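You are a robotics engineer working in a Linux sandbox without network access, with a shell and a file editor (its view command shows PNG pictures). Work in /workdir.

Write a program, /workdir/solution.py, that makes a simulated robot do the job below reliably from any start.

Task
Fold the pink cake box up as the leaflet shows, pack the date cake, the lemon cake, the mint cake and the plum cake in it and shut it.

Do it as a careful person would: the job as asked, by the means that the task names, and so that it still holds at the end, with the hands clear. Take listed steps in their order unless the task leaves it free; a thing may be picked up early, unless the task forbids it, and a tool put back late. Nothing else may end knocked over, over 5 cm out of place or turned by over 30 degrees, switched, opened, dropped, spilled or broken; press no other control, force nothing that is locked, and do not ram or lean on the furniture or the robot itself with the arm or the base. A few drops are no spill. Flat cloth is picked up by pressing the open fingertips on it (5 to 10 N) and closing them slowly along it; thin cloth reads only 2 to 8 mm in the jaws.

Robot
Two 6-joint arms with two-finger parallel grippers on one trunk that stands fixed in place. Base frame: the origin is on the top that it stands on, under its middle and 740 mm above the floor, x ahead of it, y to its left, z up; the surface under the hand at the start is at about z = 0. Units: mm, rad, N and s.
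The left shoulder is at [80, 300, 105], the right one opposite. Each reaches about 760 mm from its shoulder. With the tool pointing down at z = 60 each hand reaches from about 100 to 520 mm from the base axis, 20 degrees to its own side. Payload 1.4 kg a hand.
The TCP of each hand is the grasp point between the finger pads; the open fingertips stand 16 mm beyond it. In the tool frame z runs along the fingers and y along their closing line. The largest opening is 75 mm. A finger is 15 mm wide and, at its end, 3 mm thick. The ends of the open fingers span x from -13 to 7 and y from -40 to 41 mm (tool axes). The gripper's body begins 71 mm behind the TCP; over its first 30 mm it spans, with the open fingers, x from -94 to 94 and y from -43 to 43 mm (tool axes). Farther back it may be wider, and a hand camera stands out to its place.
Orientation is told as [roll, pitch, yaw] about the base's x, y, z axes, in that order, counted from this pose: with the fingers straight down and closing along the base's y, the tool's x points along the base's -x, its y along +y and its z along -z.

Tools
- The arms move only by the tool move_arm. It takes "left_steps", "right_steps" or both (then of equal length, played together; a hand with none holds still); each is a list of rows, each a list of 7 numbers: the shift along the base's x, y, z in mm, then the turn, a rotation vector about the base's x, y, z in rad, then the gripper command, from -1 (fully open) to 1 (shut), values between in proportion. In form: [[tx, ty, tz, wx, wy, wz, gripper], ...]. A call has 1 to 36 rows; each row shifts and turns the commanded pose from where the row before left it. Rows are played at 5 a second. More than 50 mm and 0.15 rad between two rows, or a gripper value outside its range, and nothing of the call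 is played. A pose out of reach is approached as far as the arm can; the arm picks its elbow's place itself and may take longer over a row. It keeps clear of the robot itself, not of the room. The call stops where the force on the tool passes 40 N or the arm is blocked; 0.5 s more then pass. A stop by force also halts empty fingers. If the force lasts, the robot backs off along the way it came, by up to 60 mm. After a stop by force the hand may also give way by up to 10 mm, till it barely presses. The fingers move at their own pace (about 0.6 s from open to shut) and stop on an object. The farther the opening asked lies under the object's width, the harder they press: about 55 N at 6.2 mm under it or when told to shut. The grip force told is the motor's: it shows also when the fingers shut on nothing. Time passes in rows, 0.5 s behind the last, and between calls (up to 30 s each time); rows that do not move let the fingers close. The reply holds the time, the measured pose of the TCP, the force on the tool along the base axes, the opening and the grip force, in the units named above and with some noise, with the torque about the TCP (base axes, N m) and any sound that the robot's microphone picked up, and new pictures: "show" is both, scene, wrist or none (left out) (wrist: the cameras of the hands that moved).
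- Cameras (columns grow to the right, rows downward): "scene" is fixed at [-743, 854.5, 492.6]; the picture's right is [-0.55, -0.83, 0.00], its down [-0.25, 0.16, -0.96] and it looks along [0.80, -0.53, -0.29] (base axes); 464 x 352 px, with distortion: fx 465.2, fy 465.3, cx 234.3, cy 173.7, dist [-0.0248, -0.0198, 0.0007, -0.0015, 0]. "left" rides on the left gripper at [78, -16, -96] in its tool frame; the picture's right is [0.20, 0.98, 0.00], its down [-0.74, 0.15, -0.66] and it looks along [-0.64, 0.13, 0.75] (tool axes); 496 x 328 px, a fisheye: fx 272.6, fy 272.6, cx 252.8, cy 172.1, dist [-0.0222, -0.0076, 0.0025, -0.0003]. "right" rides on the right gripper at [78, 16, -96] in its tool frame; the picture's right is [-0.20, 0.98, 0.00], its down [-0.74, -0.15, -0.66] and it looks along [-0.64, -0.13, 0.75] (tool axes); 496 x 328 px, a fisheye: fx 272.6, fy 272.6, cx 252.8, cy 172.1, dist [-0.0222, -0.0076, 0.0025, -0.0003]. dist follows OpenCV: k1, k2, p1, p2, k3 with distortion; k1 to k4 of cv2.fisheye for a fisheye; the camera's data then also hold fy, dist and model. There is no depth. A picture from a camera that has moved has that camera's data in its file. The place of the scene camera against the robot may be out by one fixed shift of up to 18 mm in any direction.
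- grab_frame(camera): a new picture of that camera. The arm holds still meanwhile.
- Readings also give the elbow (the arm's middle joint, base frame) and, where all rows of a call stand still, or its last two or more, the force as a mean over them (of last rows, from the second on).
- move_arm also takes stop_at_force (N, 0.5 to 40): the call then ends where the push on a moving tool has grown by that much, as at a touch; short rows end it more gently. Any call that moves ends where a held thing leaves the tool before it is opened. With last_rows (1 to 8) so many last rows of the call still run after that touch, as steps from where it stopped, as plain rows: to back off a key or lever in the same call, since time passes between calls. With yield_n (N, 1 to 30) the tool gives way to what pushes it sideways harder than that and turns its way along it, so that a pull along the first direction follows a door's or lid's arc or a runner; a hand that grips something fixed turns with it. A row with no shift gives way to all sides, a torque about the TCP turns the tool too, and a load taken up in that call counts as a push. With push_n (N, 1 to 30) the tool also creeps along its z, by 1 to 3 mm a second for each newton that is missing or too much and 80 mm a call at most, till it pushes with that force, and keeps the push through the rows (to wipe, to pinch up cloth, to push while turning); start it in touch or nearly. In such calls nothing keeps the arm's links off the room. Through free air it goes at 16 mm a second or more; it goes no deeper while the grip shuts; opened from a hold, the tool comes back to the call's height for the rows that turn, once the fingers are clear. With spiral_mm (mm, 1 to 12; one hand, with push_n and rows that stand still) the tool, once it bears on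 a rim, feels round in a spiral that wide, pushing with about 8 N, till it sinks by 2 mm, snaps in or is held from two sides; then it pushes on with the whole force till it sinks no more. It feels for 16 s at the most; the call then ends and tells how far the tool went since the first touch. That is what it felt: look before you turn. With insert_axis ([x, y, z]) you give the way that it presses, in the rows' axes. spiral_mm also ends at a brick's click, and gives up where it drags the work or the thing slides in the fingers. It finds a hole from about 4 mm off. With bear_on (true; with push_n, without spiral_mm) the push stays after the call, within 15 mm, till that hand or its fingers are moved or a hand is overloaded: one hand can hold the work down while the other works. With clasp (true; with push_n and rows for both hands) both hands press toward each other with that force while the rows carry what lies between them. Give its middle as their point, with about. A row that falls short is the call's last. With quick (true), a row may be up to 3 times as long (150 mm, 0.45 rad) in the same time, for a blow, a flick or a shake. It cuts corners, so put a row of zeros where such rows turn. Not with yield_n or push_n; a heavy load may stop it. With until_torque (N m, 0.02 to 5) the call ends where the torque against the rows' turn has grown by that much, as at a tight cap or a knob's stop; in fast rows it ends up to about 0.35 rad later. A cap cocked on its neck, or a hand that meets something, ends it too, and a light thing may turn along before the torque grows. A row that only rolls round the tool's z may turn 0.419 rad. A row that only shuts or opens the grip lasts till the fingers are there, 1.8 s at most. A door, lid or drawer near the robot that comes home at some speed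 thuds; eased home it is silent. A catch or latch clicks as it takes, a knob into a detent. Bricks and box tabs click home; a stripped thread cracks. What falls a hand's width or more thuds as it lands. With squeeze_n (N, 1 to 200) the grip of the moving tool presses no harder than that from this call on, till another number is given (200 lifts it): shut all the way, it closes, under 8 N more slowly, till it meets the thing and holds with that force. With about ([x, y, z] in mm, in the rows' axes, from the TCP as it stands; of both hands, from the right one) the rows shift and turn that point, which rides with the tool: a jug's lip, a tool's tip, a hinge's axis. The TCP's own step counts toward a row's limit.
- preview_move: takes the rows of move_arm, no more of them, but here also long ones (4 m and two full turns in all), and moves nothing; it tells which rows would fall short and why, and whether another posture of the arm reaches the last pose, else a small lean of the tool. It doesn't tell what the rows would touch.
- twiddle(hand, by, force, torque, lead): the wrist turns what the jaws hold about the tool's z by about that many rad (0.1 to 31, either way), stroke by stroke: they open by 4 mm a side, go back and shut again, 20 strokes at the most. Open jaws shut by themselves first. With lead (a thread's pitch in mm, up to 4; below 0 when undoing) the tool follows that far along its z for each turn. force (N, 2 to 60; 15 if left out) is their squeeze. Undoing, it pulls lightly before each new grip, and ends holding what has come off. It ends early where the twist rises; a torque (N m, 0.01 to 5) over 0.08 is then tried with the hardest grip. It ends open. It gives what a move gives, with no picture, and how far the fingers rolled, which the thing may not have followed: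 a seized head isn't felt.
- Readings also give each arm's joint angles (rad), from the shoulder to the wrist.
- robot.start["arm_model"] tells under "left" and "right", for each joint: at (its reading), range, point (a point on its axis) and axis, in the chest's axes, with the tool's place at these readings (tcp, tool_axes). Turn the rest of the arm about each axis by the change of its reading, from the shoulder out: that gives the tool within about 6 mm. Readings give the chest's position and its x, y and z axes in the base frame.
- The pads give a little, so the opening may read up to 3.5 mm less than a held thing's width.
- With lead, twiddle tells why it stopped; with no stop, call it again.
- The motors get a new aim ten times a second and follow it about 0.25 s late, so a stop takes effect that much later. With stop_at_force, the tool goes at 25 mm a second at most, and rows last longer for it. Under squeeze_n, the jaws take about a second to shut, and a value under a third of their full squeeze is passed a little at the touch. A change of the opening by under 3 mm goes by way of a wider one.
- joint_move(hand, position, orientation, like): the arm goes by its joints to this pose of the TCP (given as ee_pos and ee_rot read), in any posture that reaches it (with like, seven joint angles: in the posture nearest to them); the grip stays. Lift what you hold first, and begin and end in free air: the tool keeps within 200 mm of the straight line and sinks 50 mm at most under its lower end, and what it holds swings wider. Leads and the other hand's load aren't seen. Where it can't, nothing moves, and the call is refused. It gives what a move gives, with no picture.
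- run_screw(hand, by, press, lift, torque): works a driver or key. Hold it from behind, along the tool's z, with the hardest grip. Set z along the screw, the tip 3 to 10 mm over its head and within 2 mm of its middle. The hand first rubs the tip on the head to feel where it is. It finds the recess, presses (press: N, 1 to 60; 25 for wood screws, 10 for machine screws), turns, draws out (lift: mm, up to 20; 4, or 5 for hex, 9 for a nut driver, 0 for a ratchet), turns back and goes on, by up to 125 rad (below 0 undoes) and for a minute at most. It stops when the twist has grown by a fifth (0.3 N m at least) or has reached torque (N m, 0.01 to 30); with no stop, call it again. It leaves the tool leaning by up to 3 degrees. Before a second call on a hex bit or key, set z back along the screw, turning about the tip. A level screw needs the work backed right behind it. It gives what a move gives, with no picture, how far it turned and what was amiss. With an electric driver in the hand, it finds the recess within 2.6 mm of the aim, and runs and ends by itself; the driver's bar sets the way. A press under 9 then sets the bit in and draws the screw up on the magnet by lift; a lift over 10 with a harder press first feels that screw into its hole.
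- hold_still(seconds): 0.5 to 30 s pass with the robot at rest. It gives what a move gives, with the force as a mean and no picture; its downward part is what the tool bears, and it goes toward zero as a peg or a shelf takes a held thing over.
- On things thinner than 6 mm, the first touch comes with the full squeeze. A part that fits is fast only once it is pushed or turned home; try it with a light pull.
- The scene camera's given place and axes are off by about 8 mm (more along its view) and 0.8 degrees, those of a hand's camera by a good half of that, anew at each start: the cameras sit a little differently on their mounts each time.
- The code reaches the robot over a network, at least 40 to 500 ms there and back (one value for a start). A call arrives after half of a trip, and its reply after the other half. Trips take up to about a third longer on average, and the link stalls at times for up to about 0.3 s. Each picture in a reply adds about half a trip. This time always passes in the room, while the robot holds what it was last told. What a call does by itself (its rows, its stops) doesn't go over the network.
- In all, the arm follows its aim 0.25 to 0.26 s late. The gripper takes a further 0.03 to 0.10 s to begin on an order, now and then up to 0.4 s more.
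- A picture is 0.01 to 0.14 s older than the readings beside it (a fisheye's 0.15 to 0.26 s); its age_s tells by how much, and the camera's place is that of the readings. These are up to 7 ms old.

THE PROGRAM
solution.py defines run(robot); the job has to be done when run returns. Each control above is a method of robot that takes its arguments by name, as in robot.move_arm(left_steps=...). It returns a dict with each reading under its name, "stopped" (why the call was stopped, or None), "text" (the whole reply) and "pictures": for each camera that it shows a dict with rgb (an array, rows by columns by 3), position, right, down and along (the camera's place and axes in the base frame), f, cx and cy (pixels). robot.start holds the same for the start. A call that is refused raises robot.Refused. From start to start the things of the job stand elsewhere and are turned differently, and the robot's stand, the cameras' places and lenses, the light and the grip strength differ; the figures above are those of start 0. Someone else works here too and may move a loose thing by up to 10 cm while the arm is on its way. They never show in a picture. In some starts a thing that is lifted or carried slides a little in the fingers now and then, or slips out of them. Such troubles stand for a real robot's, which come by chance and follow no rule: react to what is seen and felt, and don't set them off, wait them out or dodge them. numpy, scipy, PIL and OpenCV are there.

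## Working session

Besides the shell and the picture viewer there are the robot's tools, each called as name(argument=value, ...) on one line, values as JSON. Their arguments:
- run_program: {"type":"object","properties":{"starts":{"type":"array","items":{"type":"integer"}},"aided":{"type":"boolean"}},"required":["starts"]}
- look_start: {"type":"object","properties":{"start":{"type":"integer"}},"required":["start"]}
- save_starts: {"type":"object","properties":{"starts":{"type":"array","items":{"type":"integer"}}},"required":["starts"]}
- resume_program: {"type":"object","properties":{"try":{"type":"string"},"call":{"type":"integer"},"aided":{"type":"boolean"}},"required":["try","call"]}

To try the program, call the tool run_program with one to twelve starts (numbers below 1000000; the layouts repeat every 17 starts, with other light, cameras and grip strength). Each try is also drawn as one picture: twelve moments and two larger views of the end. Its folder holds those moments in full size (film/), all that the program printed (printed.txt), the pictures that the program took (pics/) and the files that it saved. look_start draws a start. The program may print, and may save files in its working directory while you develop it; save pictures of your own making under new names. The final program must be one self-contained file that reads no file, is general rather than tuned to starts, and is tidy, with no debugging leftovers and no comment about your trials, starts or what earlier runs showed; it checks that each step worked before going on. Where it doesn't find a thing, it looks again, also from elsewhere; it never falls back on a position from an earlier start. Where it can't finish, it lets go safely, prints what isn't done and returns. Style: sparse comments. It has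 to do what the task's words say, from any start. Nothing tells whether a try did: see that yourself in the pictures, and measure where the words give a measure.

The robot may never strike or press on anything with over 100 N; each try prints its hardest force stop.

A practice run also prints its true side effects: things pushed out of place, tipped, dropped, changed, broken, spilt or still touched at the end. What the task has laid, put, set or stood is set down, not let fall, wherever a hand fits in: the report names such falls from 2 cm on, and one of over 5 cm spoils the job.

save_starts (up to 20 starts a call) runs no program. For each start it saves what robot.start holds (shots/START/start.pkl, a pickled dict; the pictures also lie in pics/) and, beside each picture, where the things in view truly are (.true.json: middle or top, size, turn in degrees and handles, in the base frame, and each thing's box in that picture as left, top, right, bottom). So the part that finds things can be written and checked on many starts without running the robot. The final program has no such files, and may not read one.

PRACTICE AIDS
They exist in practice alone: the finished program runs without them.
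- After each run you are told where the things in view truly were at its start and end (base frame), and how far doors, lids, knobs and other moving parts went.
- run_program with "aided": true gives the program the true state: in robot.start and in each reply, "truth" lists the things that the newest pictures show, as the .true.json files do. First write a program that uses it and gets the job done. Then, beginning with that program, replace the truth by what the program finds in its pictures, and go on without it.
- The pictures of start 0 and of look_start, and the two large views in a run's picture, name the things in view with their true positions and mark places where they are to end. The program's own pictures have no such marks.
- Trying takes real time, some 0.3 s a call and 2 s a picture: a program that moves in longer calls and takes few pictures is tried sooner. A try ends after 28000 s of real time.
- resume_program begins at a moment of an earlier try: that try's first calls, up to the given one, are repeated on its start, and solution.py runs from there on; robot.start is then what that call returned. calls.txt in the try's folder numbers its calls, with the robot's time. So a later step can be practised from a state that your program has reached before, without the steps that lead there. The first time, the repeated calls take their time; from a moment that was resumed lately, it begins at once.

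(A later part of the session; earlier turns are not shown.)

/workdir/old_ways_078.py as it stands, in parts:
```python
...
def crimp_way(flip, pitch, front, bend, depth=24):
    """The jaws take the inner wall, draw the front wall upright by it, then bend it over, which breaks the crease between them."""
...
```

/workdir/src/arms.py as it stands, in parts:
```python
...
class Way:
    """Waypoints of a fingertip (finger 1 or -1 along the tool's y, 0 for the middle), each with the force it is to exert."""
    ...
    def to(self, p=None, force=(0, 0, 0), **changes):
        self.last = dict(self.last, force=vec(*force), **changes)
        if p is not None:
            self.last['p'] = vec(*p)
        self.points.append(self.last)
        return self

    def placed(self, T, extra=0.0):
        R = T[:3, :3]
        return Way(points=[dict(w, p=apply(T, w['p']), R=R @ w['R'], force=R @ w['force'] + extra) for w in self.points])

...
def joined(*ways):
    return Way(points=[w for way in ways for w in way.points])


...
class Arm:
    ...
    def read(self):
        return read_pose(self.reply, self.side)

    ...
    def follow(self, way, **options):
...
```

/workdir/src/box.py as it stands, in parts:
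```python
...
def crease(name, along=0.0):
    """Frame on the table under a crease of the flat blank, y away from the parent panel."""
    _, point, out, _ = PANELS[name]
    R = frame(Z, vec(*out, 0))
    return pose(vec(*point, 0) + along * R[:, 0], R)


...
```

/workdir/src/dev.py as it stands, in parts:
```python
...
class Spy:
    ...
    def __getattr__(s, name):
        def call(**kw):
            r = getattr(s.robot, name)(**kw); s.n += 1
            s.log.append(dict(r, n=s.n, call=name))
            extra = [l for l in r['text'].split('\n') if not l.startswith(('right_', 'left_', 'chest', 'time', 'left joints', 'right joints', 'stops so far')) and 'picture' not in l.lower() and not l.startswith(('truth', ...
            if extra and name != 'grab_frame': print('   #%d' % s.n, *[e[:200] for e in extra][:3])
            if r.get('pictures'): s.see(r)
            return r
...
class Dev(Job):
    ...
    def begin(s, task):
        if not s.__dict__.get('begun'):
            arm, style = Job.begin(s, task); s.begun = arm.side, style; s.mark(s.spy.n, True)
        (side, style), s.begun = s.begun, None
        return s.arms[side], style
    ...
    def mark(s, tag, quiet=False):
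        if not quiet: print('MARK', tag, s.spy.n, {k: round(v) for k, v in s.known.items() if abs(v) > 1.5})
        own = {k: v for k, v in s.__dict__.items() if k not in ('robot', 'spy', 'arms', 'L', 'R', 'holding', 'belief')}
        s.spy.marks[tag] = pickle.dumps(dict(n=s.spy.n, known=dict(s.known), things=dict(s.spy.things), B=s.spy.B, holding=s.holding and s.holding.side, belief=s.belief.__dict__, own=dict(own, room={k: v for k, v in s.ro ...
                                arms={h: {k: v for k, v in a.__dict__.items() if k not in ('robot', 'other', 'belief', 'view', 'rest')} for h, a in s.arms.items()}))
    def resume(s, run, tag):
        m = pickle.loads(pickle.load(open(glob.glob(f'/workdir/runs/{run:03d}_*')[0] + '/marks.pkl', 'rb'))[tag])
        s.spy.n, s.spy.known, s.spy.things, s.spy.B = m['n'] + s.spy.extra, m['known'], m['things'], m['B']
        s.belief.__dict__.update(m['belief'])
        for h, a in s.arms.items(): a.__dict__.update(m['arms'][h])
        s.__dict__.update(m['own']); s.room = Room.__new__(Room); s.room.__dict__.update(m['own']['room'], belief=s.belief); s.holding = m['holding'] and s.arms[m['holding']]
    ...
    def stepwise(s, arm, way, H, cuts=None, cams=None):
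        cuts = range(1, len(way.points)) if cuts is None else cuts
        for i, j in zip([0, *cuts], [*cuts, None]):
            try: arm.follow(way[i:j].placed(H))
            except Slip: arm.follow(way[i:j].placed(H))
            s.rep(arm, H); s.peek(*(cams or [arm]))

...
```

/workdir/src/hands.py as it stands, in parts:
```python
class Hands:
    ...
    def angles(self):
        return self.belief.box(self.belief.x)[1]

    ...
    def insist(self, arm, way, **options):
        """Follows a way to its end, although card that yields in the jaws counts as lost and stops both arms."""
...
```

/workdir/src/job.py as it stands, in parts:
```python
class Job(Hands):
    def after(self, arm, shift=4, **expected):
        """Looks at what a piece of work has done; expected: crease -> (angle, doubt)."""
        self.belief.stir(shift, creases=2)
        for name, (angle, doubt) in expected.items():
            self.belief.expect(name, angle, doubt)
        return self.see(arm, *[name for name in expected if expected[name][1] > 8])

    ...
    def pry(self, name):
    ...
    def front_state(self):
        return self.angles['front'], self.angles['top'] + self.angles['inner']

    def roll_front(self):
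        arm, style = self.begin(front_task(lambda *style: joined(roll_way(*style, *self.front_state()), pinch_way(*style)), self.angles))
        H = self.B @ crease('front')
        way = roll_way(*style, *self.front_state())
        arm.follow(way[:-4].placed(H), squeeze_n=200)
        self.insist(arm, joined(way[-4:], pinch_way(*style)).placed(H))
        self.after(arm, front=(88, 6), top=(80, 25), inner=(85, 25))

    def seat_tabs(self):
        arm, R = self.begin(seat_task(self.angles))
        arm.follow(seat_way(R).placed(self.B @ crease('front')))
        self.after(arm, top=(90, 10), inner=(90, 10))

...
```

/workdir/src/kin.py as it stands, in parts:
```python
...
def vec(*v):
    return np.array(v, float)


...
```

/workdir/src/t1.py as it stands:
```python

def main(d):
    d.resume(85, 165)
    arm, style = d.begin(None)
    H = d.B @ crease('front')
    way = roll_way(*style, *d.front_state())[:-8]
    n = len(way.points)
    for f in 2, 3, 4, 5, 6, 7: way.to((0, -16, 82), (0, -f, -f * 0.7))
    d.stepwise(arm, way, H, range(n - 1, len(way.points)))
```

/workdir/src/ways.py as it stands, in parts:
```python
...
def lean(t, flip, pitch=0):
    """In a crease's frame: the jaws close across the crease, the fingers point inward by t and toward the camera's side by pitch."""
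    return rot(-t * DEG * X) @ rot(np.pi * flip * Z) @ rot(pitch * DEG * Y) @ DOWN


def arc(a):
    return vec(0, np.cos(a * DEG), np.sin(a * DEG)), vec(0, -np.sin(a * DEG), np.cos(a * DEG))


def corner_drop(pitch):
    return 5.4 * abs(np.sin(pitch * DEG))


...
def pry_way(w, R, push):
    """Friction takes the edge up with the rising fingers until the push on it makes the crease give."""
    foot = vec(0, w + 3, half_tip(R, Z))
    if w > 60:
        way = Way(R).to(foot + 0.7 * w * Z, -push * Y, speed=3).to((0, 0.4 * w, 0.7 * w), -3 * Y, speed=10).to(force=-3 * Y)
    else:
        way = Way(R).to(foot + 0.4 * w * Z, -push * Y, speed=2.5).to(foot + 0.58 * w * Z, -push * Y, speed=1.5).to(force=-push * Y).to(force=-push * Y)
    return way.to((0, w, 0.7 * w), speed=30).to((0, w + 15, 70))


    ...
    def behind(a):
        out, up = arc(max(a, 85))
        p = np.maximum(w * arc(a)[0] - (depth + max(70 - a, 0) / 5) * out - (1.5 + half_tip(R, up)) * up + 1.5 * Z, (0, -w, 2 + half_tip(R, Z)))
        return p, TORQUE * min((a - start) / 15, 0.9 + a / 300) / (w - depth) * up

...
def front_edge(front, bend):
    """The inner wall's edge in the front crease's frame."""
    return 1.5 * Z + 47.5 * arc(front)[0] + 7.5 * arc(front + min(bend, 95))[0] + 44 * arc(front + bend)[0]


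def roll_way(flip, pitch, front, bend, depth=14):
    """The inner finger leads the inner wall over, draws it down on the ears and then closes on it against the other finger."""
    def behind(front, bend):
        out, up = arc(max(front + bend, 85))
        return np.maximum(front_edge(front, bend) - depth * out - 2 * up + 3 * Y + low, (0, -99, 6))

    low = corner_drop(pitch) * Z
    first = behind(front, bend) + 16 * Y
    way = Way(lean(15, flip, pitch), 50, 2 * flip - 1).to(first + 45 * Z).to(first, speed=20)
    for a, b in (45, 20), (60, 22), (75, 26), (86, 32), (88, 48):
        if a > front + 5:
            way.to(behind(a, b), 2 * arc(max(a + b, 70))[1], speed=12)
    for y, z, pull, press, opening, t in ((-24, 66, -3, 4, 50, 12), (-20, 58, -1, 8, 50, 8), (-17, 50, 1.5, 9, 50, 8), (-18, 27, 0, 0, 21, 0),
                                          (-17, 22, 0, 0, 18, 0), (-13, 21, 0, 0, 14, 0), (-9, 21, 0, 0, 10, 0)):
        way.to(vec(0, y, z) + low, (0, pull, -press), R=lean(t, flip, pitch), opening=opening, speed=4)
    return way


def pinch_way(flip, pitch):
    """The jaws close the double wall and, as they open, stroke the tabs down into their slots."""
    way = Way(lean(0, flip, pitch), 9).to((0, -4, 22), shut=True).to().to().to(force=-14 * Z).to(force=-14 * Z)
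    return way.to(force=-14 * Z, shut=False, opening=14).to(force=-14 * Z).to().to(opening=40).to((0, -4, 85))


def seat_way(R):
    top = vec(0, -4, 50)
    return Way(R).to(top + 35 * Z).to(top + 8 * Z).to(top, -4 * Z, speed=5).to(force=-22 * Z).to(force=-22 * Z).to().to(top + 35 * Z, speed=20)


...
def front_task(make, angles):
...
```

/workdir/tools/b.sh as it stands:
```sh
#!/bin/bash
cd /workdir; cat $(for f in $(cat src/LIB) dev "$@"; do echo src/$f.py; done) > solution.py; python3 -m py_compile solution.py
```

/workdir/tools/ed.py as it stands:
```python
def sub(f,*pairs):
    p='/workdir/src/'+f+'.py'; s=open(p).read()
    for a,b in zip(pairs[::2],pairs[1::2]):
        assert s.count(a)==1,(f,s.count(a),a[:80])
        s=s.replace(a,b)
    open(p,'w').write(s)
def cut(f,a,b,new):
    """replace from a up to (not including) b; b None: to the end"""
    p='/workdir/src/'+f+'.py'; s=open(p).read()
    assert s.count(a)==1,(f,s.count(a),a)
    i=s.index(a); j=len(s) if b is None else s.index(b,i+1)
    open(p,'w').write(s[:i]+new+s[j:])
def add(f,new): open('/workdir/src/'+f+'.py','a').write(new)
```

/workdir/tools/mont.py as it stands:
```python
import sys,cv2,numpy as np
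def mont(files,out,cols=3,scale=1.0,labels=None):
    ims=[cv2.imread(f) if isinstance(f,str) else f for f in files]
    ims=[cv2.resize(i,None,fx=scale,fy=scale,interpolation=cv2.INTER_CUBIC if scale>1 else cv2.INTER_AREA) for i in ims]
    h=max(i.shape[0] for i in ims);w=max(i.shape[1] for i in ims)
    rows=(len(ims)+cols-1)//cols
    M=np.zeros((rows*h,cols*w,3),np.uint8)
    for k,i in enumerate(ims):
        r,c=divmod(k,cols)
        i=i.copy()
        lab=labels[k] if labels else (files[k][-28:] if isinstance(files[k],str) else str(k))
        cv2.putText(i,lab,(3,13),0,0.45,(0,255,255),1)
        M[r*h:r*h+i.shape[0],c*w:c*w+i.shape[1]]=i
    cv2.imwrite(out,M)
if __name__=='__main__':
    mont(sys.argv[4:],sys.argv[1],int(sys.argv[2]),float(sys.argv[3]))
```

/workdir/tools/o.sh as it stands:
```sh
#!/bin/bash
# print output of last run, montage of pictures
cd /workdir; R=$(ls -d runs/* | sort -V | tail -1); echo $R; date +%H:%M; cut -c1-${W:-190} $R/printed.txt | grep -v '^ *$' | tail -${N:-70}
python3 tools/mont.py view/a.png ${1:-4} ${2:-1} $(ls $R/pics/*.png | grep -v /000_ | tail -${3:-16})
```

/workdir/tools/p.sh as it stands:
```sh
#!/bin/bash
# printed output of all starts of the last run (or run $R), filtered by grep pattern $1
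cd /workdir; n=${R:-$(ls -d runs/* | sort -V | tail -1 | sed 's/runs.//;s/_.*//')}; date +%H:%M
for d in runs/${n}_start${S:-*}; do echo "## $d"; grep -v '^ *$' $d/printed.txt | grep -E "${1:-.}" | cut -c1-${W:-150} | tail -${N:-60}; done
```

```bash
cd /workdir && python3 - <<'E'
exec(open('tools/ed.py').read())
sub('ways',".to((0, 0.4 * w, 0.7 * w), -3 * Y, speed=10).to(force=-3 * Y)",".to((0, 10, 0.75 * w), -3 * Y, speed=12).to(force=-3 * Y).to(force=-3 * Y)",
"def roll_way(",'''def crimp_way(flip, pitch, front, depth=24):
    """The jaws draw the inner wall upright, take it and lead it outward, which breaks the crease of the wall's top."""
    def held(a, tilt, pull):
        p = front_edge(a, 90 + tilt - a) - depth * arc(90 + tilt)[0] + corner_drop(pitch) * Z
        return way.to(p, -pull * arc(a)[1] - 2 * max(pull, 0) * arc(a)[0], R=lean(-tilt, flip, pitch), speed=10)

    first = front_edge(front, 0) + 14 * Y - 18 * Z
    way = Way(lean(0, flip, pitch), 62, 1 - 2 * flip).to(first + 50 * Z).to(first, speed=20)
    for a in range(int(front) + 10, 65, 15):
        way.to(front_edge(a, 14) - 20 * Z, -2 * Y, speed=12)
    held(76, 0, -3).to(force=-2 * Y, opening=3).to(force=-2 * Y, shut=True).to().to()
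    for step in (62, 3, 3), (48, 6, 4), (34, 8, 5), (34, 8, 5), (34, 8, 5), (48, -6, 0):
        held(*step)
    return way.to().to(finger=0, opening=40, shut=False).to().to(way.last['p'] + 50 * Z, speed=25)


def roll_way(''')
open('src/t1.py','w').write('''
def main(d):
    d.resume(84, 146)
    d.pry('front'); d.mark('lifted')
    arm, style = d.begin(front_task(lambda *style: joined(crimp_way(*style, d.angles['front']), roll_way(*style, 45, 30), pinch_way(*style)), d.angles))
    H = d.B @ crease('front')
    way = crimp_way(*style, d.angles['front']); n = len(way.points)
    d.stepwise(arm, way, H, [n - 14, n - 10, n - 9, n - 8, n - 5, n - 3])
    d.after(arm, front=(45, 12), top=(25, 15), inner=(3, 9)); d.mark('crimped')
''')
E
tools/b.sh t1
```

```text
(no output)
```

resume_program(try="084_start1", call=146, aided=true)

```text
start 1: the program ran to its end; ended at 466 s after 29 calls; force stops 0; side effects: cake box lid is still touched; picture: runs/087_start1/film.png
truly, at the start (base frame, mm): pink cake box middle [316.0, 192.0, 2.0], turned 103.0 degrees; date cake middle [674.0, 112.0, 20.0], turned 104.0 degrees; pink cake box inside top [314.0, 192.0, 3.0], turned 103.0 degrees; lemon cake middle [659.0, 201.0, 20.0], turned 100.0 degrees; mint cake middle [570.0, 185.0, 20.0], turned 104.0 degrees; plum cake middle [585.0, 97.0, 20.0], turned 92.0 degrees; pink cake box right front ear middle [402.0, 320.0, 2.0], turned to -0.0 degrees (shut 90.0, open 0.0); pink cake box front wall middle [424.0, 217.0, 2.0], turned to -0.0 degrees (shut 90.0, open 0.0); pink cake box wall top middle [451.0, 223.0, 2.0], turned to -0.0 degrees (shut 90.0, open 0.0); pink cake box inner wall middle [477.0, 230.0, 2.0], turned to 0.0 degrees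 (shut 90.0, open 0.0); pink cake box right side middle [292.0, 295.0, 2.0], turned to 0.0 degrees (shut 90.0, open 0.0); pink cake box left front ear middle [449.0, 115.0, 2.0], turned to -0.0 degrees (shut 90.0, open 0.0); pink cake box right back ear middle [185.0, 270.0, 2.0], turned to 0.0 degrees (shut 90.0, open 0.0); pink cake box left side middle [340.0, 89.0, 2.0], turned to 0.0 degrees (shut 90.0, open 0.0); cake box leaflet middle [601.0, -169.0, 133.0], turned 166.0 degrees; pink cake box back wall middle [208.0, 167.0, 2.0], turned to -0.0 degrees (shut 90.0, open 0.0)
truly, at the end (base frame, mm): pink cake box middle [339.0, 162.0, 2.0], turned 130.0 degrees; date cake middle [674.0, 112.0, 20.0], turned 104.0 degrees; lemon cake middle [659.0, 201.0, 20.0], turned 100.0 degrees; mint cake middle [570.0, 185.0, 20.0], turned 104.0 degrees; plum cake middle [585.0, 97.0, 20.0], turned 92.0 degrees; pink cake box lid flap middle [96.0, -43.0, 2.0], turned to 0.3 degrees (shut 90.0, open 0.0); pink cake box lid middle [173.0, 22.0, 1.0], turned to 0.0 degrees (shut 90.0, open 0.0); pink cake box inner wall middle [444.0, 251.0, 56.0], turned to 1.4 degrees (shut 90.0, open 0.0); pink cake box left lid wing middle [232.0, -53.0, 2.0], turned to 1.0 degrees (shut 90.0, open 0.0); pink cake box wall top middle [437.0, 245.0, 31.0], turned to 35.0 degrees (shut 90.0, open 0.0); pink cake box right lid wing middle [109.0, 94.0, 2.0], turned to 0.1 degrees (shut 90.0, open 0.0); pink cake box front wall middle [421.0, 231.0, 15.0], turned to 32.5 degrees (shut 90.0, open 0.0); pink cake box right front ear middle [367.0, 259.0, 30.0], turned to 88.5 degrees (shut 90.0, open 0.0); pink cake box back wall middle [254.0, 90.0, 2.0], turned to -0.0 degrees (shut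 90.0, open 0.0); pink cake box left front ear middle [441.0, 173.0, 30.0], turned to 85.2 degrees (shut 90.0, open 0.0); pink cake box left back ear middle [312.0, 62.0, 30.0], turned to 87.4 degrees (shut 90.0, open 0.0)
truly, parts that move: pink cake box right front ear turns from 90 (shut) to 0 (open) degrees: -0 at the start, -0 to 88.6 on the way, 88.5 at the end; pink cake box front wall turns from 90 (shut) to 0 (open) degrees: -0 at the start, -0 to 62.2 on the way, 32.5 at the end; pink cake box wall top turns from 90 (shut) to 0 (open) degrees: -0 at the start, -0 to 62.2 on the way, 35 at the end; pink cake box inner wall turns from 90 (shut) to 0 (open) degrees: 0 at the start, -2.1 to 3.9 on the way, 1.4 at the end; pink cake box right side turns from 90 (shut) to 0 (open) degrees: 0 at the start, 0 to 81.9 on the way, 81.8 at the end; pink cake box left front ear turns from 90 (shut) to 0 (open) degrees: -0 at the start, -0 to 85.2 on the way, 85.2 at the end; pink cake box right back ear turns from 90 (shut) to 0 (open) degrees: 0 at the start, 0 to 95.4 on the way, 95.4 at the end; pink cake box left side turns from 90 (shut) to 0 (open) degrees: 0 at the start, 0 to 79.8 on the way, 79.8 at the end
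```

```bash
cd /workdir && N=90 tools/p.sh
```

```text
03:27
## runs/087_start1
   #151 see l 0.76 h0.5 (338,162,40) d(0,4,0.1) front 15(+0~1) top 35(-1~2)
MARK lifted 151 {'fear+': 89, 'front': 15, 'top': 35, 'side+': 82, 'fear-': 85, 'bear+': 95, 'side-': 80, 'bear-': 88}
plan (335,165,40) left 0 -30 23 hold [-267.   -15.8    3. ] [ 0.1  0.2 -1. ]
   #156 see l 0.74 h0.3 (339,162,40) d(-1,3,-0.5)
   #157  tip [-0.8 11.  79.8] err [-0.8 -0.5  2. ] F [-1. -3. -1.] o 62.1 g 0.7
   #158 truth box (338,162,40) tilt 5, inner:4, top:52, front:61
   #159  tip [-1.1 18.8 78.7] err [-1.1  7.3  0.9] F [2. 0. 1.] o 2.3 g 31.1
   #160 truth box (339,162,40) tilt 3, inner:-2, top:28, front:62
   #161  tip [ 0.1 24.1 67.5] err [ 0.1  3.3 -6.1] F [-1. -3. -1.] o 2.3 g 31.3
   #162 truth inner:-1, top:36, front:59
   #163  tip [-0.2 31.4 61.7] err [-0.2  2.5 -5.1] F [-2. -5. -6.] o 2.3 g 31.4
   #164 truth inner:1, top:49, front:47
   #165  tip [ 0.6 38.9 55.5] err [ 0.6  3.3 -2.5] F [-0. -8. -8.] o 2.4 g 31.2
   #166 truth top:62, front:35
   #167  tip [-3.  38.  65.9] err [-3.   3.4 -1. ] F [-1.  1. -0.] o 2.3 g 31.0
   #168 truth box (339,162,40) tilt 2, top:39, front:42
   #169  tip [  0.5  35.1 116. ] err [ 0.5  0.5 -0.9] F [1. 1. 2.] o 39.7 g 0.1
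   #170 truth top:35, front:32
   #171 see l 0.74 h1.7 (339,162,40) d(-3,3,0.4) front 32(+0~2) top 35(-5~7) inner 2(+3~7)
   #173 see l 0.82 h1.4 (339,162,40) d(-2,3,-0.1) front 32(-0~1) top 35(-4~6) inner 1(+4~6)
   #175 see l 0.72 h1.3 (339,162,40) d(-2,3,-0.2) front 32(+0~1) top 35(-5~5) inner 1(+5~5)
MARK crimped 175 {'fear+': 88, 'front': 32, 'top': 35, 'side+': 82, 'fear-': 85, 'bear+': 95, 'side-': 80, 'bear-': 88}
```

```bash
cd /workdir && python3 - <<'E'
exec(open('tools/ed.py').read())
sub('ways',"def roll_way(flip, pitch, front, bend, depth=14):","def roll_way(flip, pitch, front, bend, depth=24):",
"""    for a, b in (45, 20), (60, 22), (75, 26), (86, 32), (88, 48):
        if a > front + 5:
            way.to(behind(a, b), 2 * arc(max(a + b, 70))[1], speed=12)
""","""    for a in np.linspace(front, 86, 4)[1:]:
        way.to(behind(a, bend + 0.3 * (a - front)), -2 * Y, speed=12)
""","((-24, 66, -3, 4, 50, 12), (-20, 58, -1, 8, 50, 8),","((-22, 62, -2, 3, 50, 12), (-20, 56, -1, 6, 50, 8),")
open('src/t1.py','w').write('''
def main(d):
    d.resume(87, 'crimped')
    d.roll_front(); d.mark('rolled')
    d.seat_tabs(); d.mark('seated')
''')
E
tools/b.sh t1
```

```text
(no output)
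```

resume_program(try="087_start1", call=175, aided=true)

```text
start 1: the program ran to its end; ended at 525 s after 24 calls; force stops 0; side effects: none; picture: runs/088_start1/film.png
truly, at the start (base frame, mm): pink cake box middle [316.0, 192.0, 2.0], turned 103.0 degrees; date cake middle [674.0, 112.0, 20.0], turned 104.0 degrees; pink cake box inside top [314.0, 192.0, 3.0], turned 103.0 degrees; lemon cake middle [659.0, 201.0, 20.0], turned 100.0 degrees; mint cake middle [570.0, 185.0, 20.0], turned 104.0 degrees; plum cake middle [585.0, 97.0, 20.0], turned 92.0 degrees; pink cake box right front ear middle [402.0, 320.0, 2.0], turned to -0.0 degrees (shut 90.0, open 0.0); pink cake box front wall middle [424.0, 217.0, 2.0], turned to -0.0 degrees (shut 90.0, open 0.0); pink cake box wall top middle [451.0, 223.0, 2.0], turned to -0.0 degrees (shut 90.0, open 0.0); pink cake box inner wall middle [477.0, 230.0, 2.0], turned to 0.0 degrees (shut 90.0, open 0.0); pink cake box right side middle [292.0, 295.0, 2.0], turned to 0.0 degrees (shut 90.0, open 0.0); pink cake box left front ear middle [449.0, 115.0, 2.0], turned to -0.0 degrees (shut 90.0, open 0.0); pink cake box right back ear middle [185.0, 270.0, 2.0], turned to 0.0 degrees (shut 90.0, open 0.0); pink cake box left side middle [340.0, 89.0, 2.0], turned to 0.0 degrees (shut 90.0, open 0.0); cake box leaflet middle [601.0, -169.0, 133.0], turned 166.0 degrees; pink cake box back wall middle [208.0, 167.0, 2.0], turned to -0.0 degrees (shut 90.0, open 0.0)
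truly, at the end (base frame, mm): pink cake box middle [339.0, 162.0, 2.0], turned 130.0 degrees; date cake middle [674.0, 112.0, 20.0], turned 104.0 degrees; pink cake box inside top [338.0, 161.0, 3.0], turned 130.0 degrees; lemon cake middle [659.0, 201.0, 20.0], turned 100.0 degrees; mint cake middle [570.0, 185.0, 20.0], turned 104.0 degrees; plum cake middle [585.0, 97.0, 20.0], turned 92.0 degrees; pink cake box inner wall middle [412.0, 224.0, 56.0], turned to 47.6 degrees (shut 90.0, open 0.0); pink cake box wall top middle [429.0, 238.0, 41.0], turned to 52.9 degrees (shut 90.0, open 0.0); pink cake box lid flap middle [96.0, -42.0, 2.0], turned to 0.4 degrees (shut 90.0, open 0.0); pink cake box lid middle [173.0, 23.0, 2.0], turned to -0.0 degrees (shut 90.0, open 0.0); pink cake box right front ear middle [367.0, 259.0, 29.0], turned to 88.9 degrees (shut 90.0, open 0.0); pink cake box front wall middle [417.0, 228.0, 20.0], turned to 49.0 degrees (shut 90.0, open 0.0); pink cake box left lid wing middle [233.0, -52.0, 2.0], turned to 1.0 degrees (shut 90.0, open 0.0); pink cake box left front ear middle [441.0, 173.0, 30.0], turned to 85.6 degrees (shut 90.0, open 0.0); pink cake box right lid wing middle [109.0, 94.0, 2.0], turned to 0.2 degrees (shut 90.0, open 0.0); pink cake box right side middle [284.0, 227.0, 25.0], turned to 82.0 degrees (shut 90.0, open 0.0)
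truly, parts that move: pink cake box right front ear turns from 90 (shut) to 0 (open) degrees: -0 at the start, -0 to 90.3 on the way, 88.9 at the end; pink cake box front wall turns from 90 (shut) to 0 (open) degrees: -0 at the start, -0 to 84.7 on the way, 49 at the end; pink cake box wall top turns from 90 (shut) to 0 (open) degrees: -0 at the start, -0 to 93.5 on the way, 52.9 at the end; pink cake box inner wall turns from 90 (shut) to 0 (open) degrees: 0 at the start, -2.1 to 47.6 on the way, 47.6 at the end; pink cake box right side turns from 90 (shut) to 0 (open) degrees: 0 at the start, 0 to 90.2 on the way, 82 at the end; pink cake box left front ear turns from 90 (shut) to 0 (open) degrees: -0 at the start, -0 to 94.7 on the way, 85.6 at the end; pink cake box right back ear turns from 90 (shut) to 0 (open) degrees: 0 at the start, 0 to 95.4 on the way, 95.4 at the end; pink cake box left side turns from 90 (shut) to 0 (open) degrees: 0 at the start, 0 to 79.8 on the way, 79.8 at the end
```

```bash
cd /workdir && N=90 tools/o.sh 3 1 6
```

```text
runs/088_start1
03:29
plan (336,163,40) left 0 -30 23 hold [-267.   -15.8    3. ] [ 0.1  0.2 -1. ]
   #179 see l 0.75 h0.5 (339,162,40) d(-3,2,-0.2) top 35(-5~5) inner 1(+5~5)
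   #182 see l 0.54 h6.2 (339,162,40) d(-3,2,-0.2) front 49(+39~6) top 53(+27~25) inner 48(+37~25)
   #184 see l 0.55 h6.5 (339,162,40) d(-3,2,-0.2) front 49(+39~7) top 53(+27~25) inner 48(+37~25)
   #186 see l 0.76 h2.9 (339,162,40) d(-3,5,0.0) front 49(+11~3) top 53(-21~11) inner 48(+7~9)
   #188 see l 0.67 h3.8 (339,162,40) d(-3,2,-0.2) top 53(+10~15) inner 48(-14~14)
   #190 see l 0.61 h17.6 (339,162,40) d(-3,2,-0.2) top 53(+10~20) inner 48(-14~19)
   #192 see l 0.77 h1.5 (339,162,40) d(-3,3,-0.4) top 53(+10~6) inner 48(-11~5)
MARK rolled 192 {'fear+': 88, 'front': 49, 'top': 53, 'inner': 48, 'side+': 82, 'fear-': 86, 'bear+': 95, 'side-': 80, 'bear-': 88}
plan (335,162,40) left z[ 0.  0. -1.] x[-0. -1.  0.] 25 
   #195 see l 0.74 h0.2 (339,162,40) d(-2,-1,-0.2) top 53(+7~4) inner 48(-7~3)
   #197 see l 0.79 h1.1 (339,162,40) d(-3,-0,-0.1) top 53(+5~4) inner 48(-1~4)
   #199 see l 0.73 h0.8 (339,162,40) d(-3,0,-0.1) top 53(+6~3) inner 48(-2~3)
MARK seated 199 {'fear+': 89, 'front': 49, 'top': 53, 'inner': 48, 'side+': 82, 'fear-': 86, 'bear+': 95, 'side-': 80, 'bear-': 88}
```

```bash
cd /workdir && python3 - <<'E'
exec(open('tools/ed.py').read())
sub('dev',"""            try: arm.follow(way[i:j].placed(H))
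            except Slip: arm.follow(way[i:j].placed(H))
""","""            s.insist(arm, way[i:j].placed(H))
""","*[e[:200] for e in extra][:3])","*[e.replace('; the commanded pose is now the measured one', '')[:200] for e in extra][:3])")
open('src/t1.py','w').write('''
def main(d):
    d.resume(88, 179)
    arm, style = d.begin(None)
    H = d.B @ crease('front')
    way = roll_way(*style, *d.front_state()); n = len(way.points)
    d.stepwise(arm, joined(way, pinch_way(*style)), H, [n - 4, n - 3, n, n + 3, n + 5, n + 7, n + 8], [arm, arm.other])
''')
E
tools/b.sh t1
```

```text
(no output)
```

resume_program(try="088_start1", call=179, aided=true)

```text
start 1: the program ran to its end; ended at 492 s after 16 calls; force stops 1, the hardest at 40 N; side effects: cake box is still touched; cake box front is still touched; cake box inner is still touched; cake box lid is still touched; picture: runs/089_start1/film.png
truly, at the start (base frame, mm): pink cake box middle [316.0, 192.0, 2.0], turned 103.0 degrees; date cake middle [674.0, 112.0, 20.0], turned 104.0 degrees; pink cake box inside top [314.0, 192.0, 3.0], turned 103.0 degrees; lemon cake middle [659.0, 201.0, 20.0], turned 100.0 degrees; mint cake middle [570.0, 185.0, 20.0], turned 104.0 degrees; plum cake middle [585.0, 97.0, 20.0], turned 92.0 degrees; pink cake box right front ear middle [402.0, 320.0, 2.0], turned to -0.0 degrees (shut 90.0, open 0.0); pink cake box front wall middle [424.0, 217.0, 2.0], turned to -0.0 degrees (shut 90.0, open 0.0); pink cake box wall top middle [451.0, 223.0, 2.0], turned to -0.0 degrees (shut 90.0, open 0.0); pink cake box inner wall middle [477.0, 230.0, 2.0], turned to 0.0 degrees (shut 90.0, open 0.0); pink cake box right side middle [292.0, 295.0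, 2.0], turned to 0.0 degrees (shut 90.0, open 0.0); pink cake box left front ear middle [449.0, 115.0, 2.0], turned to -0.0 degrees (shut 90.0, open 0.0); pink cake box right back ear middle [185.0, 270.0, 2.0], turned to 0.0 degrees (shut 90.0, open 0.0); pink cake box left side middle [340.0, 89.0, 2.0], turned to 0.0 degrees (shut 90.0, open 0.0); cake box leaflet middle [601.0, -169.0, 133.0], turned 166.0 degrees; pink cake box back wall middle [208.0, 167.0, 2.0], turned to -0.0 degrees (shut 90.0, open 0.0)
truly, at the end (base frame, mm): pink cake box middle [339.0, 162.0, 2.0], turned 130.0 degrees; date cake middle [674.0, 112.0, 20.0], turned 104.0 degrees; pink cake box inside top [338.0, 161.0, 3.0], turned 130.0 degrees; lemon cake middle [659.0, 201.0, 20.0], turned 100.0 degrees; mint cake middle [570.0, 185.0, 20.0], turned 104.0 degrees; plum cake middle [585.0, 97.0, 20.0], turned 92.0 degrees; pink cake box inner wall middle [394.0, 208.0, 27.0], turned to 63.0 degrees (shut 90.0, open 0.0); pink cake box front wall middle [406.0, 218.0, 26.0], turned to 88.7 degrees (shut 90.0, open 0.0); pink cake box right front ear middle [369.0, 255.0, 26.0], turned to 89.6 degrees (shut 90.0, open 0.0); pink cake box wall top middle [403.0, 216.0, 49.0], turned to 96.1 degrees (shut 90.0, open 0.0); pink cake box lid flap middle [96.0, -42.0, 2.0], turned to 0.3 degrees (shut 90.0, open 0.0); pink cake box lid middle [173.0, 23.0, 2.0], turned to -0.0 degrees (shut 90.0, open 0.0); pink cake box left lid wing middle [232.0, -53.0, 2.0], turned to 1.0 degrees (shut 90.0, open 0.0); pink cake box right side middle [287.0, 224.0, 26.0], turned to 89.9 degrees (shut 90.0, open 0.0); pink cake box left side middle [391.0, 99.0, 26.0], turned to 89.9 degrees (shut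 90.0, open 0.0); pink cake box right lid wing middle [109.0, 94.0, 2.0], turned to 0.1 degrees (shut 90.0, open 0.0)
truly, parts that move: pink cake box right front ear turns from 90 (shut) to 0 (open) degrees: -0 at the start, -0 to 90.4 on the way, 89.6 at the end; pink cake box front wall turns from 90 (shut) to 0 (open) degrees: -0 at the start, -0 to 88.7 on the way, 88.7 at the end; pink cake box wall top turns from 90 (shut) to 0 (open) degrees: -0 at the start, -0 to 96.7 on the way, 96.1 at the end; pink cake box inner wall turns from 90 (shut) to 0 (open) degrees: 0 at the start, 0 to 63 on the way, 63 at the end; pink cake box right side turns from 90 (shut) to 0 (open) degrees: 0 at the start, 0 to 90.1 on the way, 89.9 at the end; pink cake box left front ear turns from 90 (shut) to 0 (open) degrees: -0 at the start, -0 to 94.8 on the way, 89.7 at the end; pink cake box right back ear turns from 90 (shut) to 0 (open) degrees: 0 at the start, 0 to 0 on the way, 0 at the end; pink cake box left side turns from 90 (shut) to 0 (open) degrees: 0 at the start, 0 to 90.8 on the way, 89.9 at the end
```

```bash
cd /workdir && tools/p.sh; python3 tools/mont.py view/a.png 3 1 $(ls runs/089_start1/pics/*_left.png | tail -8 | head -6)
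```

```text
03:33
## runs/089_start1
   #180  tip [ -0.9 -19.2  51.2] err [-0.9 -2.2 -1.5] F [ -1.   3. -10.] o 50.0 g 2.1
   #181 truth top:93, front:84, inner:14, fear+:90, fear-:94, side+:90
   #183  tip [ -0.8 -17.7  47.2] err [-0.8  0.3 17.5] F [  5.   2. -11.] o 22.4 g 9.4
   #184 truth top:88, inner:34, front:85, fear-:91, side-:91
   #186  tip [  1.4 -10.6  41.1] err [ 1.4 -1.6 17.4] F [ 3.  3. -8.] o 13.1 g 25.2
   #187 truth top:97, front:89, inner:62, fear-:90
   #189  tip [ 2.  -4.4 41.8] err [ 2.  -0.4 19.8] F [  4.  -0. -15.] o 13.1 g 24.2
   #192  tip [ 3.2 -3.8 39.3] err [ 3.2  0.2 17.3] F [  4.  -0. -26.] o 13.1 g 24.9
   #195 stopped in row 2 (left hand): the force on the tool passed its limit at 40 N (the readings are from after the stop)
ceback (most recent call last):
  File "solution.py", line 1699, in run
    try: main(d)
         ~~~~^^^
  File "solution.py", line 1709, in main
    d.stepwise(arm, joined(way, pinch_way(*style)), H, [n - 4, n - 3, n, n + 3, n + 5, n + 7, n + 8], [arm, arm.other])
    ~~~~~~~~~~^^^^^^^^^^^^^^^^^^^^^^^^^^^^^^^^^^^^^^^^^^^^^^^^^^^^^^^^^^^^^^^^^^^^^^^^^^^^^^^^^^^^^^^^^^^^^^^^^^^^^^^^^
  File "solution.py", line 1688, in stepwise
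    s.insist(arm, way[i:j].placed(H))
    ~~~~~~~~^^^^^^^^^^^^^^^^^^^^^^^^^
  File "solution.py", line 1443, in insist
    return arm.follow(way, **options)
           ~~~~~~~~~~^^^^^^^^^^^^^^^^
  File "solution.py", line 440, in follow
    self.play(q, load, [0 if w['shut'] else w['opening'] for w in fine], **options)
    ~~~~~~~~~^^^^^^^^^^^^^^^^^^^^^^^^^^^^^^^^^^^^^^^^^^^^^^^^^^^^^^^^^^^^^^^^^^^^^^
  File "solution.py", line 494, in play
    raise (Slip if 'left the tool' in self.reply['stopped'] else Trouble)(f'the {self.side} arm was {self.reply["stopped"]}')
<run_path>.Trouble: the left arm was stopped in row 2 (left hand): the force on the tool passed its limit at 40 N (the readings are from after the sto
```

View /workdir/view/a.png

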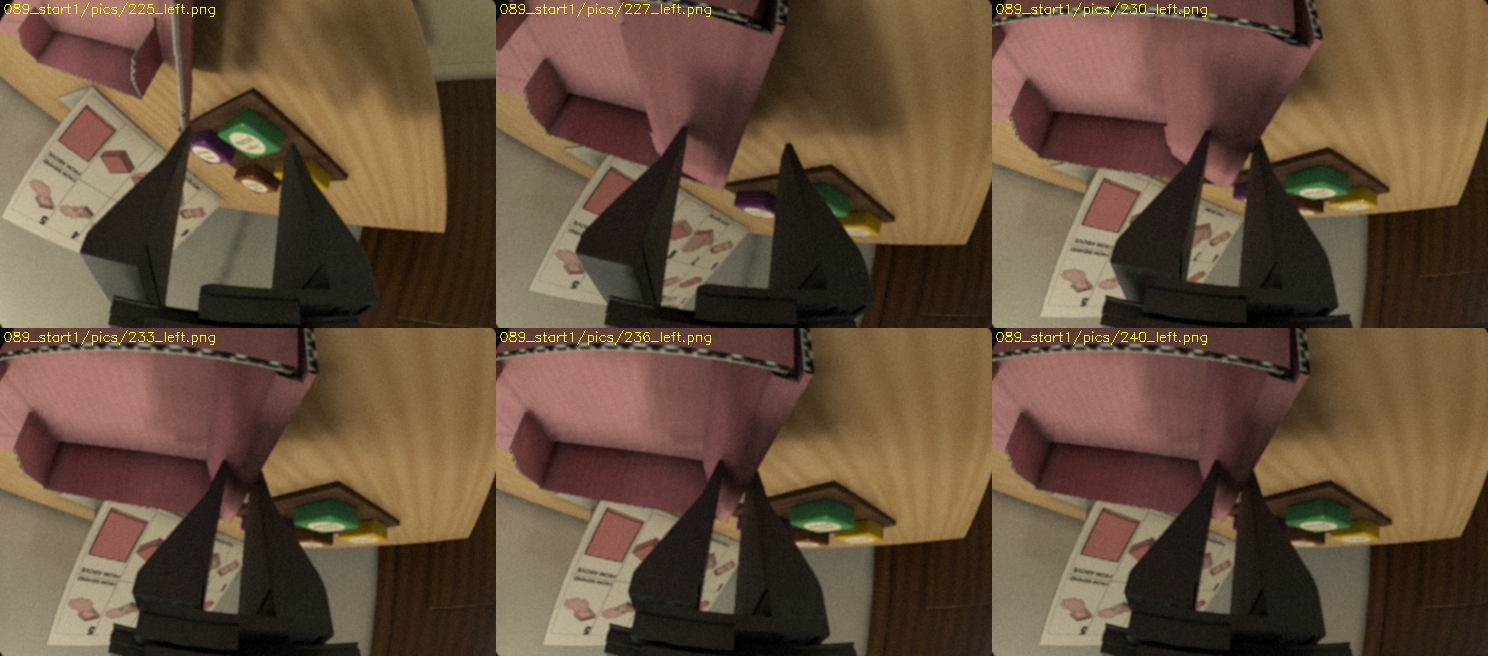

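```bash
cd /workdir && python3 - <<'E'
exec(open('tools/ed.py').read())
cut('ways',"    for y, z, pull, press, opening, t in","\n\ndef pinch_way","""    for a, r, push, t in (-28, 21, 3, 12), (0, 24, 6, 8), (20, 26, 8, 4), (40, 27, 7, 0), (58, 28, 6, 0), (72, 28, 6, 0):
        out, up = arc(180 + a)
        p = vec(0, -7.5, 49) + r * out - 1.5 * up
        way.to(p + low, push * up * (1, 0.4, 1) + Y, R=lean(t, flip, pitch), opening=2 - p[1] + max(40 - a, 0) / 4, speed=6)
    return way
""")
open('src/t1.py','w').write('''
def main(d):
    d.resume(88, 179)
    arm, style = d.begin(None)
    H = d.B @ crease('front')
    way = roll_way(*style, *d.front_state()); n = len(way.points)
    arm.follow(way[:1].placed(H), squeeze_n=200)
    d.stepwise(arm, joined(way, pinch_way(*style)), H, [n - 4, n - 2, n, n + 3, n + 5, n + 7, n + 8], [arm])
''')
E
tools/b.sh t1
```

```text
(no output)
```

resume_program(try="088_start1", call=179, aided=true)

```text
start 1: the program ran to its end; ended at 489 s after 12 calls; force stops 1, the hardest at 40 N; side effects: cake box front is still touched; cake box inner is still touched; cake box lid is still touched; picture: runs/090_start1/film.png
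truly, at the start (base frame, mm): pink cake box middle [316.0, 192.0, 2.0], turned 103.0 degrees; date cake middle [674.0, 112.0, 20.0], turned 104.0 degrees; pink cake box inside top [314.0, 192.0, 3.0], turned 103.0 degrees; lemon cake middle [659.0, 201.0, 20.0], turned 100.0 degrees; mint cake middle [570.0, 185.0, 20.0], turned 104.0 degrees; plum cake middle [585.0, 97.0, 20.0], turned 92.0 degrees; pink cake box right front ear middle [402.0, 320.0, 2.0], turned to -0.0 degrees (shut 90.0, open 0.0); pink cake box front wall middle [424.0, 217.0, 2.0], turned to -0.0 degrees (shut 90.0, open 0.0); pink cake box wall top middle [451.0, 223.0, 2.0], turned to -0.0 degrees (shut 90.0, open 0.0); pink cake box inner wall middle [477.0, 230.0, 2.0], turned to 0.0 degrees (shut 90.0, open 0.0); pink cake box right side middle [292.0, 295.0, 2.0], turned to 0.0 degrees (shut 90.0, open 0.0); pink cake box left front ear middle [449.0, 115.0, 2.0], turned to -0.0 degrees (shut 90.0, open 0.0); pink cake box right back ear middle [185.0, 270.0, 2.0], turned to 0.0 degrees (shut 90.0, open 0.0); pink cake box left side middle [340.0, 89.0, 2.0], turned to 0.0 degrees (shut 90.0, open 0.0); cake box leaflet middle [601.0, -169.0, 133.0], turned 166.0 degrees; pink cake box back wall middle [208.0, 167.0, 2.0], turned to -0.0 degrees (shut 90.0, open 0.0)
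truly, at the end (base frame, mm): pink cake box middle [339.0, 162.0, 2.0], turned 130.0 degrees; date cake middle [674.0, 112.0, 20.0], turned 104.0 degrees; pink cake box inside top [337.0, 161.0, 3.0], turned 130.0 degrees; lemon cake middle [659.0, 201.0, 20.0], turned 100.0 degrees; mint cake middle [570.0, 185.0, 20.0], turned 104.0 degrees; plum cake middle [585.0, 97.0, 20.0], turned 92.0 degrees; pink cake box inner wall middle [393.0, 208.0, 30.0], turned to 81.4 degrees (shut 90.0, open 0.0); pink cake box front wall middle [406.0, 218.0, 26.0], turned to 88.0 degrees (shut 90.0, open 0.0); pink cake box right front ear middle [368.0, 256.0, 27.0], turned to 89.4 degrees (shut 90.0, open 0.0); pink cake box wall top middle [404.0, 216.0, 51.0], turned to 74.4 degrees (shut 90.0, open 0.0); pink cake box lid flap middle [96.0, -43.0, 2.0], turned to 0.3 degrees (shut 90.0, open 0.0); pink cake box lid middle [173.0, 22.0, 2.0], turned to 0.0 degrees (shut 90.0, open 0.0); pink cake box left front ear middle [437.0, 175.0, 27.0], turned to 89.4 degrees (shut 90.0, open 0.0); pink cake box left lid wing middle [232.0, -53.0, 2.0], turned to 1.0 degrees (shut 90.0, open 0.0); pink cake box right side middle [286.0, 225.0, 26.0], turned to 88.0 degrees (shut 90.0, open 0.0); pink cake box left side middle [392.0, 99.0, 26.0], turned to 88.0 degrees (shut 90.0, open 0.0)
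truly, parts that move: pink cake box right front ear turns from 90 (shut) to 0 (open) degrees: -0 at the start, -0 to 98.1 on the way, 89.4 at the end; pink cake box front wall turns from 90 (shut) to 0 (open) degrees: -0 at the start, -0 to 90.8 on the way, 88 at the end; pink cake box wall top turns from 90 (shut) to 0 (open) degrees: -0 at the start, -0 to 97.8 on the way, 74.4 at the end; pink cake box inner wall turns from 90 (shut) to 0 (open) degrees: 0 at the start, 0 to 82.5 on the way, 81.4 at the end; pink cake box right side turns from 90 (shut) to 0 (open) degrees: 0 at the start, 0 to 90.2 on the way, 88 at the end; pink cake box left front ear turns from 90 (shut) to 0 (open) degrees: -0 at the start, -0 to 102.8 on the way, 89.4 at the end; pink cake box right back ear turns from 90 (shut) to 0 (open) degrees: 0 at the start, 0 to 0 on the way, 0 at the end; pink cake box left side turns from 90 (shut) to 0 (open) degrees: 0 at the start, 0 to 91.7 on the way, 88 at the end
```

```bash
cd /workdir && tools/p.sh
```

```text
03:35
## runs/090_start1
   #181  tip [ -0.5 -24.4  55.2] err [-0.5  7.1  2. ] F [-1. -2. -8.] o 46.6 g 0.2
   #182 truth top:78, inner:12, front:91, fear+:98, fear-:103, side+:87, side-:87
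   #183  tip [ -1.  -22.9  47.5] err [-1.   6.2 12. ] F [  1.   0. -11.] o 31.0 g 1.0
   #184 truth top:97, inner:15, front:88, fear+:91, fear-:95, side+:90, side-:92
   #185  tip [ -0.4 -15.5  35.4] err [-0.4  2.1  9.9] F [ 2.  5. -8.] o 19.5 g 1.6
   #186 truth top:98, inner:55, fear-:90
   #187  tip [ 0.8 -5.7 35.1] err [ 0.8 -1.7 13.1] F [ 3.  0. -9.] o 13.6 g 60.1
   #188 truth top:82, inner:81, front:91, fear-:92, side+:89, side-:89
   #189  tip [ 3.5 -4.6 34.7] err [ 3.5 -0.6 12.7] F [  3.  -2. -23.] o 13.4 g 60.1
   #190 truth inner:82
   #191 stopped in row 1 (left hand): the force on the tool passed its limit at 40 N (the readings are from after the stop)
Traceback (most recent call last):
  File "solution.py", line 1700, in run
    try: main(d)
         ~~~~^^^
  File "solution.py", line 1711, in main
    d.stepwise(arm, joined(way, pinch_way(*style)), H, [n - 4, n - 2, n, n + 3, n + 5, n + 7, n + 8], [arm])
    ~~~~~~~~~~^^^^^^^^^^^^^^^^^^^^^^^^^^^^^^^^^^^^^^^^^^^^^^^^^^^^^^^^^^^^^^^^^^^^^^^^^^^^^^^^^^^^^^^^^^^^^^
  File "solution.py", line 1689, in stepwise
    s.insist(arm, way[i:j].placed(H))
    ~~~~~~~~^^^^^^^^^^^^^^^^^^^^^^^^^
  File "solution.py", line 1444, in insist
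    return arm.follow(way, **options)
           ~~~~~~~~~~^^^^^^^^^^^^^^^^
  File "solution.py", line 440, in follow
    self.play(q, load, [0 if w['shut'] else w['opening'] for w in fine], **options)
    ~~~~~~~~~^^^^^^^^^^^^^^^^^^^^^^^^^^^^^^^^^^^^^^^^^^^^^^^^^^^^^^^^^^^^^^^^^^^^^^
  File "solution.py", line 494, in play
    raise (Slip if 'left the tool' in self.reply['stopped'] else Trouble)(f'the {self.side} arm was {self.reply["stopped"]}')
<run_path>.Trouble: the left arm was stopped in row 1 (left hand): the force on the tool passed its limit at 40 N (the readings are from after the sto
```

```bash
cd /workdir && python3 - <<'E'
exec(open('tools/ed.py').read())
cut('ways',"    for a, r, push, t in (-28","\n\ndef pinch_way","""    for y, z, pull, press, opening, t in (-27, 61, -2, 2, 46, 12), (-29, 51, -1, 6, 38, 6), (-27, 44, 0, 12, 30, 2), (-24, 15, 0, 7, 27, 0), (-23, 15, 0, 7, 27, 0):
        way.to(vec(0, y, z) + low, (0, pull, -press), R=lean(t, flip, pitch), opening=opening, speed=6)
    return way
""")
cut('ways',"    way = Way(lean(0, flip, pitch), 9)","\n\ndef seat_way","""    way = Way(lean(0, flip, pitch), 9).to((0, -4, 17), shut=True, speed=4).to().to().to().to(force=-12 * Z).to(force=-12 * Z)
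    return way.to(force=-12 * Z, shut=False, opening=16).to(force=-12 * Z).to().to(opening=40).to((0, -4, 85), speed=20)
""")
open('src/t1.py','w').write('''
def main(d):
    d.resume(88, 179)
    arm, style = d.begin(None)
    H = d.B @ crease('front')
    way = roll_way(*style, *d.front_state()); n = len(way.points)
    arm.follow(way[:1].placed(H), squeeze_n=200)
    d.stepwise(arm, joined(way, pinch_way(*style)), H, [n - 2, n, n + 4, n + 6, n + 8, n + 9], [arm])
''')
E
tools/b.sh t1
```

```text
(no output)
```

resume_program(try="088_start1", call=179, aided=true)

```text
start 1: the program ran to its end; ended at 493 s after 15 calls; force stops 0; side effects: cake box lid is still touched; picture: runs/091_start1/film.png
truly, at the start (base frame, mm): pink cake box middle [316.0, 192.0, 2.0], turned 103.0 degrees; date cake middle [674.0, 112.0, 20.0], turned 104.0 degrees; pink cake box inside top [314.0, 192.0, 3.0], turned 103.0 degrees; lemon cake middle [659.0, 201.0, 20.0], turned 100.0 degrees; mint cake middle [570.0, 185.0, 20.0], turned 104.0 degrees; plum cake middle [585.0, 97.0, 20.0], turned 92.0 degrees; pink cake box right front ear middle [402.0, 320.0, 2.0], turned to -0.0 degrees (shut 90.0, open 0.0); pink cake box front wall middle [424.0, 217.0, 2.0], turned to -0.0 degrees (shut 90.0, open 0.0); pink cake box wall top middle [451.0, 223.0, 2.0], turned to -0.0 degrees (shut 90.0, open 0.0); pink cake box inner wall middle [477.0, 230.0, 2.0], turned to 0.0 degrees (shut 90.0, open 0.0); pink cake box right side middle [292.0, 295.0, 2.0], turned to 0.0 degrees (shut 90.0, open 0.0); pink cake box left front ear middle [449.0, 115.0, 2.0], turned to -0.0 degrees (shut 90.0, open 0.0); pink cake box right back ear middle [185.0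, 270.0, 2.0], turned to 0.0 degrees (shut 90.0, open 0.0); pink cake box left side middle [340.0, 89.0, 2.0], turned to 0.0 degrees (shut 90.0, open 0.0); cake box leaflet middle [601.0, -169.0, 133.0], turned 166.0 degrees; pink cake box back wall middle [208.0, 167.0, 2.0], turned to -0.0 degrees (shut 90.0, open 0.0)
truly, at the end (base frame, mm): pink cake box middle [340.0, 161.0, 2.0], turned 130.0 degrees; date cake middle [674.0, 112.0, 20.0], turned 104.0 degrees; pink cake box inside top [339.0, 160.0, 3.0], turned 130.0 degrees; lemon cake middle [659.0, 201.0, 20.0], turned 100.0 degrees; mint cake middle [570.0, 185.0, 20.0], turned 104.0 degrees; plum cake middle [585.0, 97.0, 20.0], turned 92.0 degrees; pink cake box inner wall middle [412.0, 221.0, 53.0], turned to 60.1 degrees (shut 90.0, open 0.0); pink cake box lid flap middle [96.0, -42.0, 2.0], turned to 0.3 degrees (shut 90.0, open 0.0); pink cake box lid middle [174.0, 23.0, 1.0], turned to 0.1 degrees (shut 90.0, open 0.0); pink cake box wall top middle [429.0, 236.0, 42.0], turned to 50.2 degrees (shut 90.0, open 0.0); pink cake box front wall middle [418.0, 226.0, 20.0], turned to 50.7 degrees (shut 90.0, open 0.0); pink cake box right front ear middle [369.0, 258.0, 29.0], turned to 87.3 degrees (shut 90.0, open 0.0); pink cake box left lid wing middle [233.0, -53.0, 2.0], turned to 1.0 degrees (shut 90.0, open 0.0); pink cake box left front ear middle [442.0, 172.0, 30.0], turned to 85.2 degrees (shut 90.0, open 0.0); pink cake box right lid wing middle [110.0, 94.0, 2.0], turned to 0.1 degrees (shut 90.0, open 0.0); pink cake box right side middle [286.0, 226.0, 26.0], turned to 81.9 degrees (shut 90.0, open 0.0)
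truly, parts that move: pink cake box right front ear turns from 90 (shut) to 0 (open) degrees: -0 at the start, -0 to 99.7 on the way, 87.3 at the end; pink cake box front wall turns from 90 (shut) to 0 (open) degrees: -0 at the start, -0 to 90.9 on the way, 50.7 at the end; pink cake box wall top turns from 90 (shut) to 0 (open) degrees: -0 at the start, -0 to 97.5 on the way, 50.2 at the end; pink cake box inner wall turns from 90 (shut) to 0 (open) degrees: 0 at the start, 0 to 109.6 on the way, 60.1 at the end; pink cake box right side turns from 90 (shut) to 0 (open) degrees: 0 at the start, 0 to 91.6 on the way, 81.9 at the end; pink cake box left front ear turns from 90 (shut) to 0 (open) degrees: -0 at the start, -0 to 99.7 on the way, 85.2 at the end; pink cake box right back ear turns from 90 (shut) to 0 (open) degrees: 0 at the start, 0 to 95.3 on the way, 95.3 at the end; pink cake box left side turns from 90 (shut) to 0 (open) degrees: 0 at the start, 0 to 91.6 on the way, 80.8 at the end
```

```bash
cd /workdir && tools/p.sh
```

```text
03:36
## runs/091_start1
   #181  tip [  0.8 -22.6  50. ] err [0.8 4.4 3.3] F [ -2.  -2. -10.] o 30.0 g 0.0
   #182 truth top:92, inner:17, front:91, fear+:99, fear-:99, side+:92, side-:92
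   #183  tip [ -7.1 -27.2   8.3] err [-7.1 -4.2 -9.4] F [-1. -1. -3.] o 30.4 g 2.3
   #184 truth inner:55, front:89, top:98, fear-:90
   #185  tip [-7.6 -3.1 11.5] err [-7.6  0.9 -5.5] F [3. 3. 2.] o 8.4 g 58.0
   #186 truth box (339,161,40) tilt 1, front:90, inner:110, top:71, fear+:90, lid:3, side+:88, side-:88
   #187  tip [-4.8 -1.7  9.2] err [-4.8  2.3 -7.8] F [-1. -3. -5.] o 8.2 g 58.0
   #188 truth lid:-0
   #189  tip [-8.1 -4.8  6.8] err [ -8.1  -0.8 -10.2] F [-2. -3. -4.] o 15.4 g 7.7
   #190 truth inner:100, top:72
   #191  tip [-10.5  -7.7   9.8] err [-10.5  -3.7  -7.2] F [2. 0. 1.] o 16.2 g 3.1
   #192 truth box (340,161,40) tilt 1, inner:98, top:73, lid:1
   #193  tip [ 2.  -8.4 85.3] err [ 2.  -4.4  0.3] F [1. 1. 2.] o 40.1 g 0.0
   #194 truth inner:60, top:50, front:51, fear+:87, fear-:85, side+:82
```

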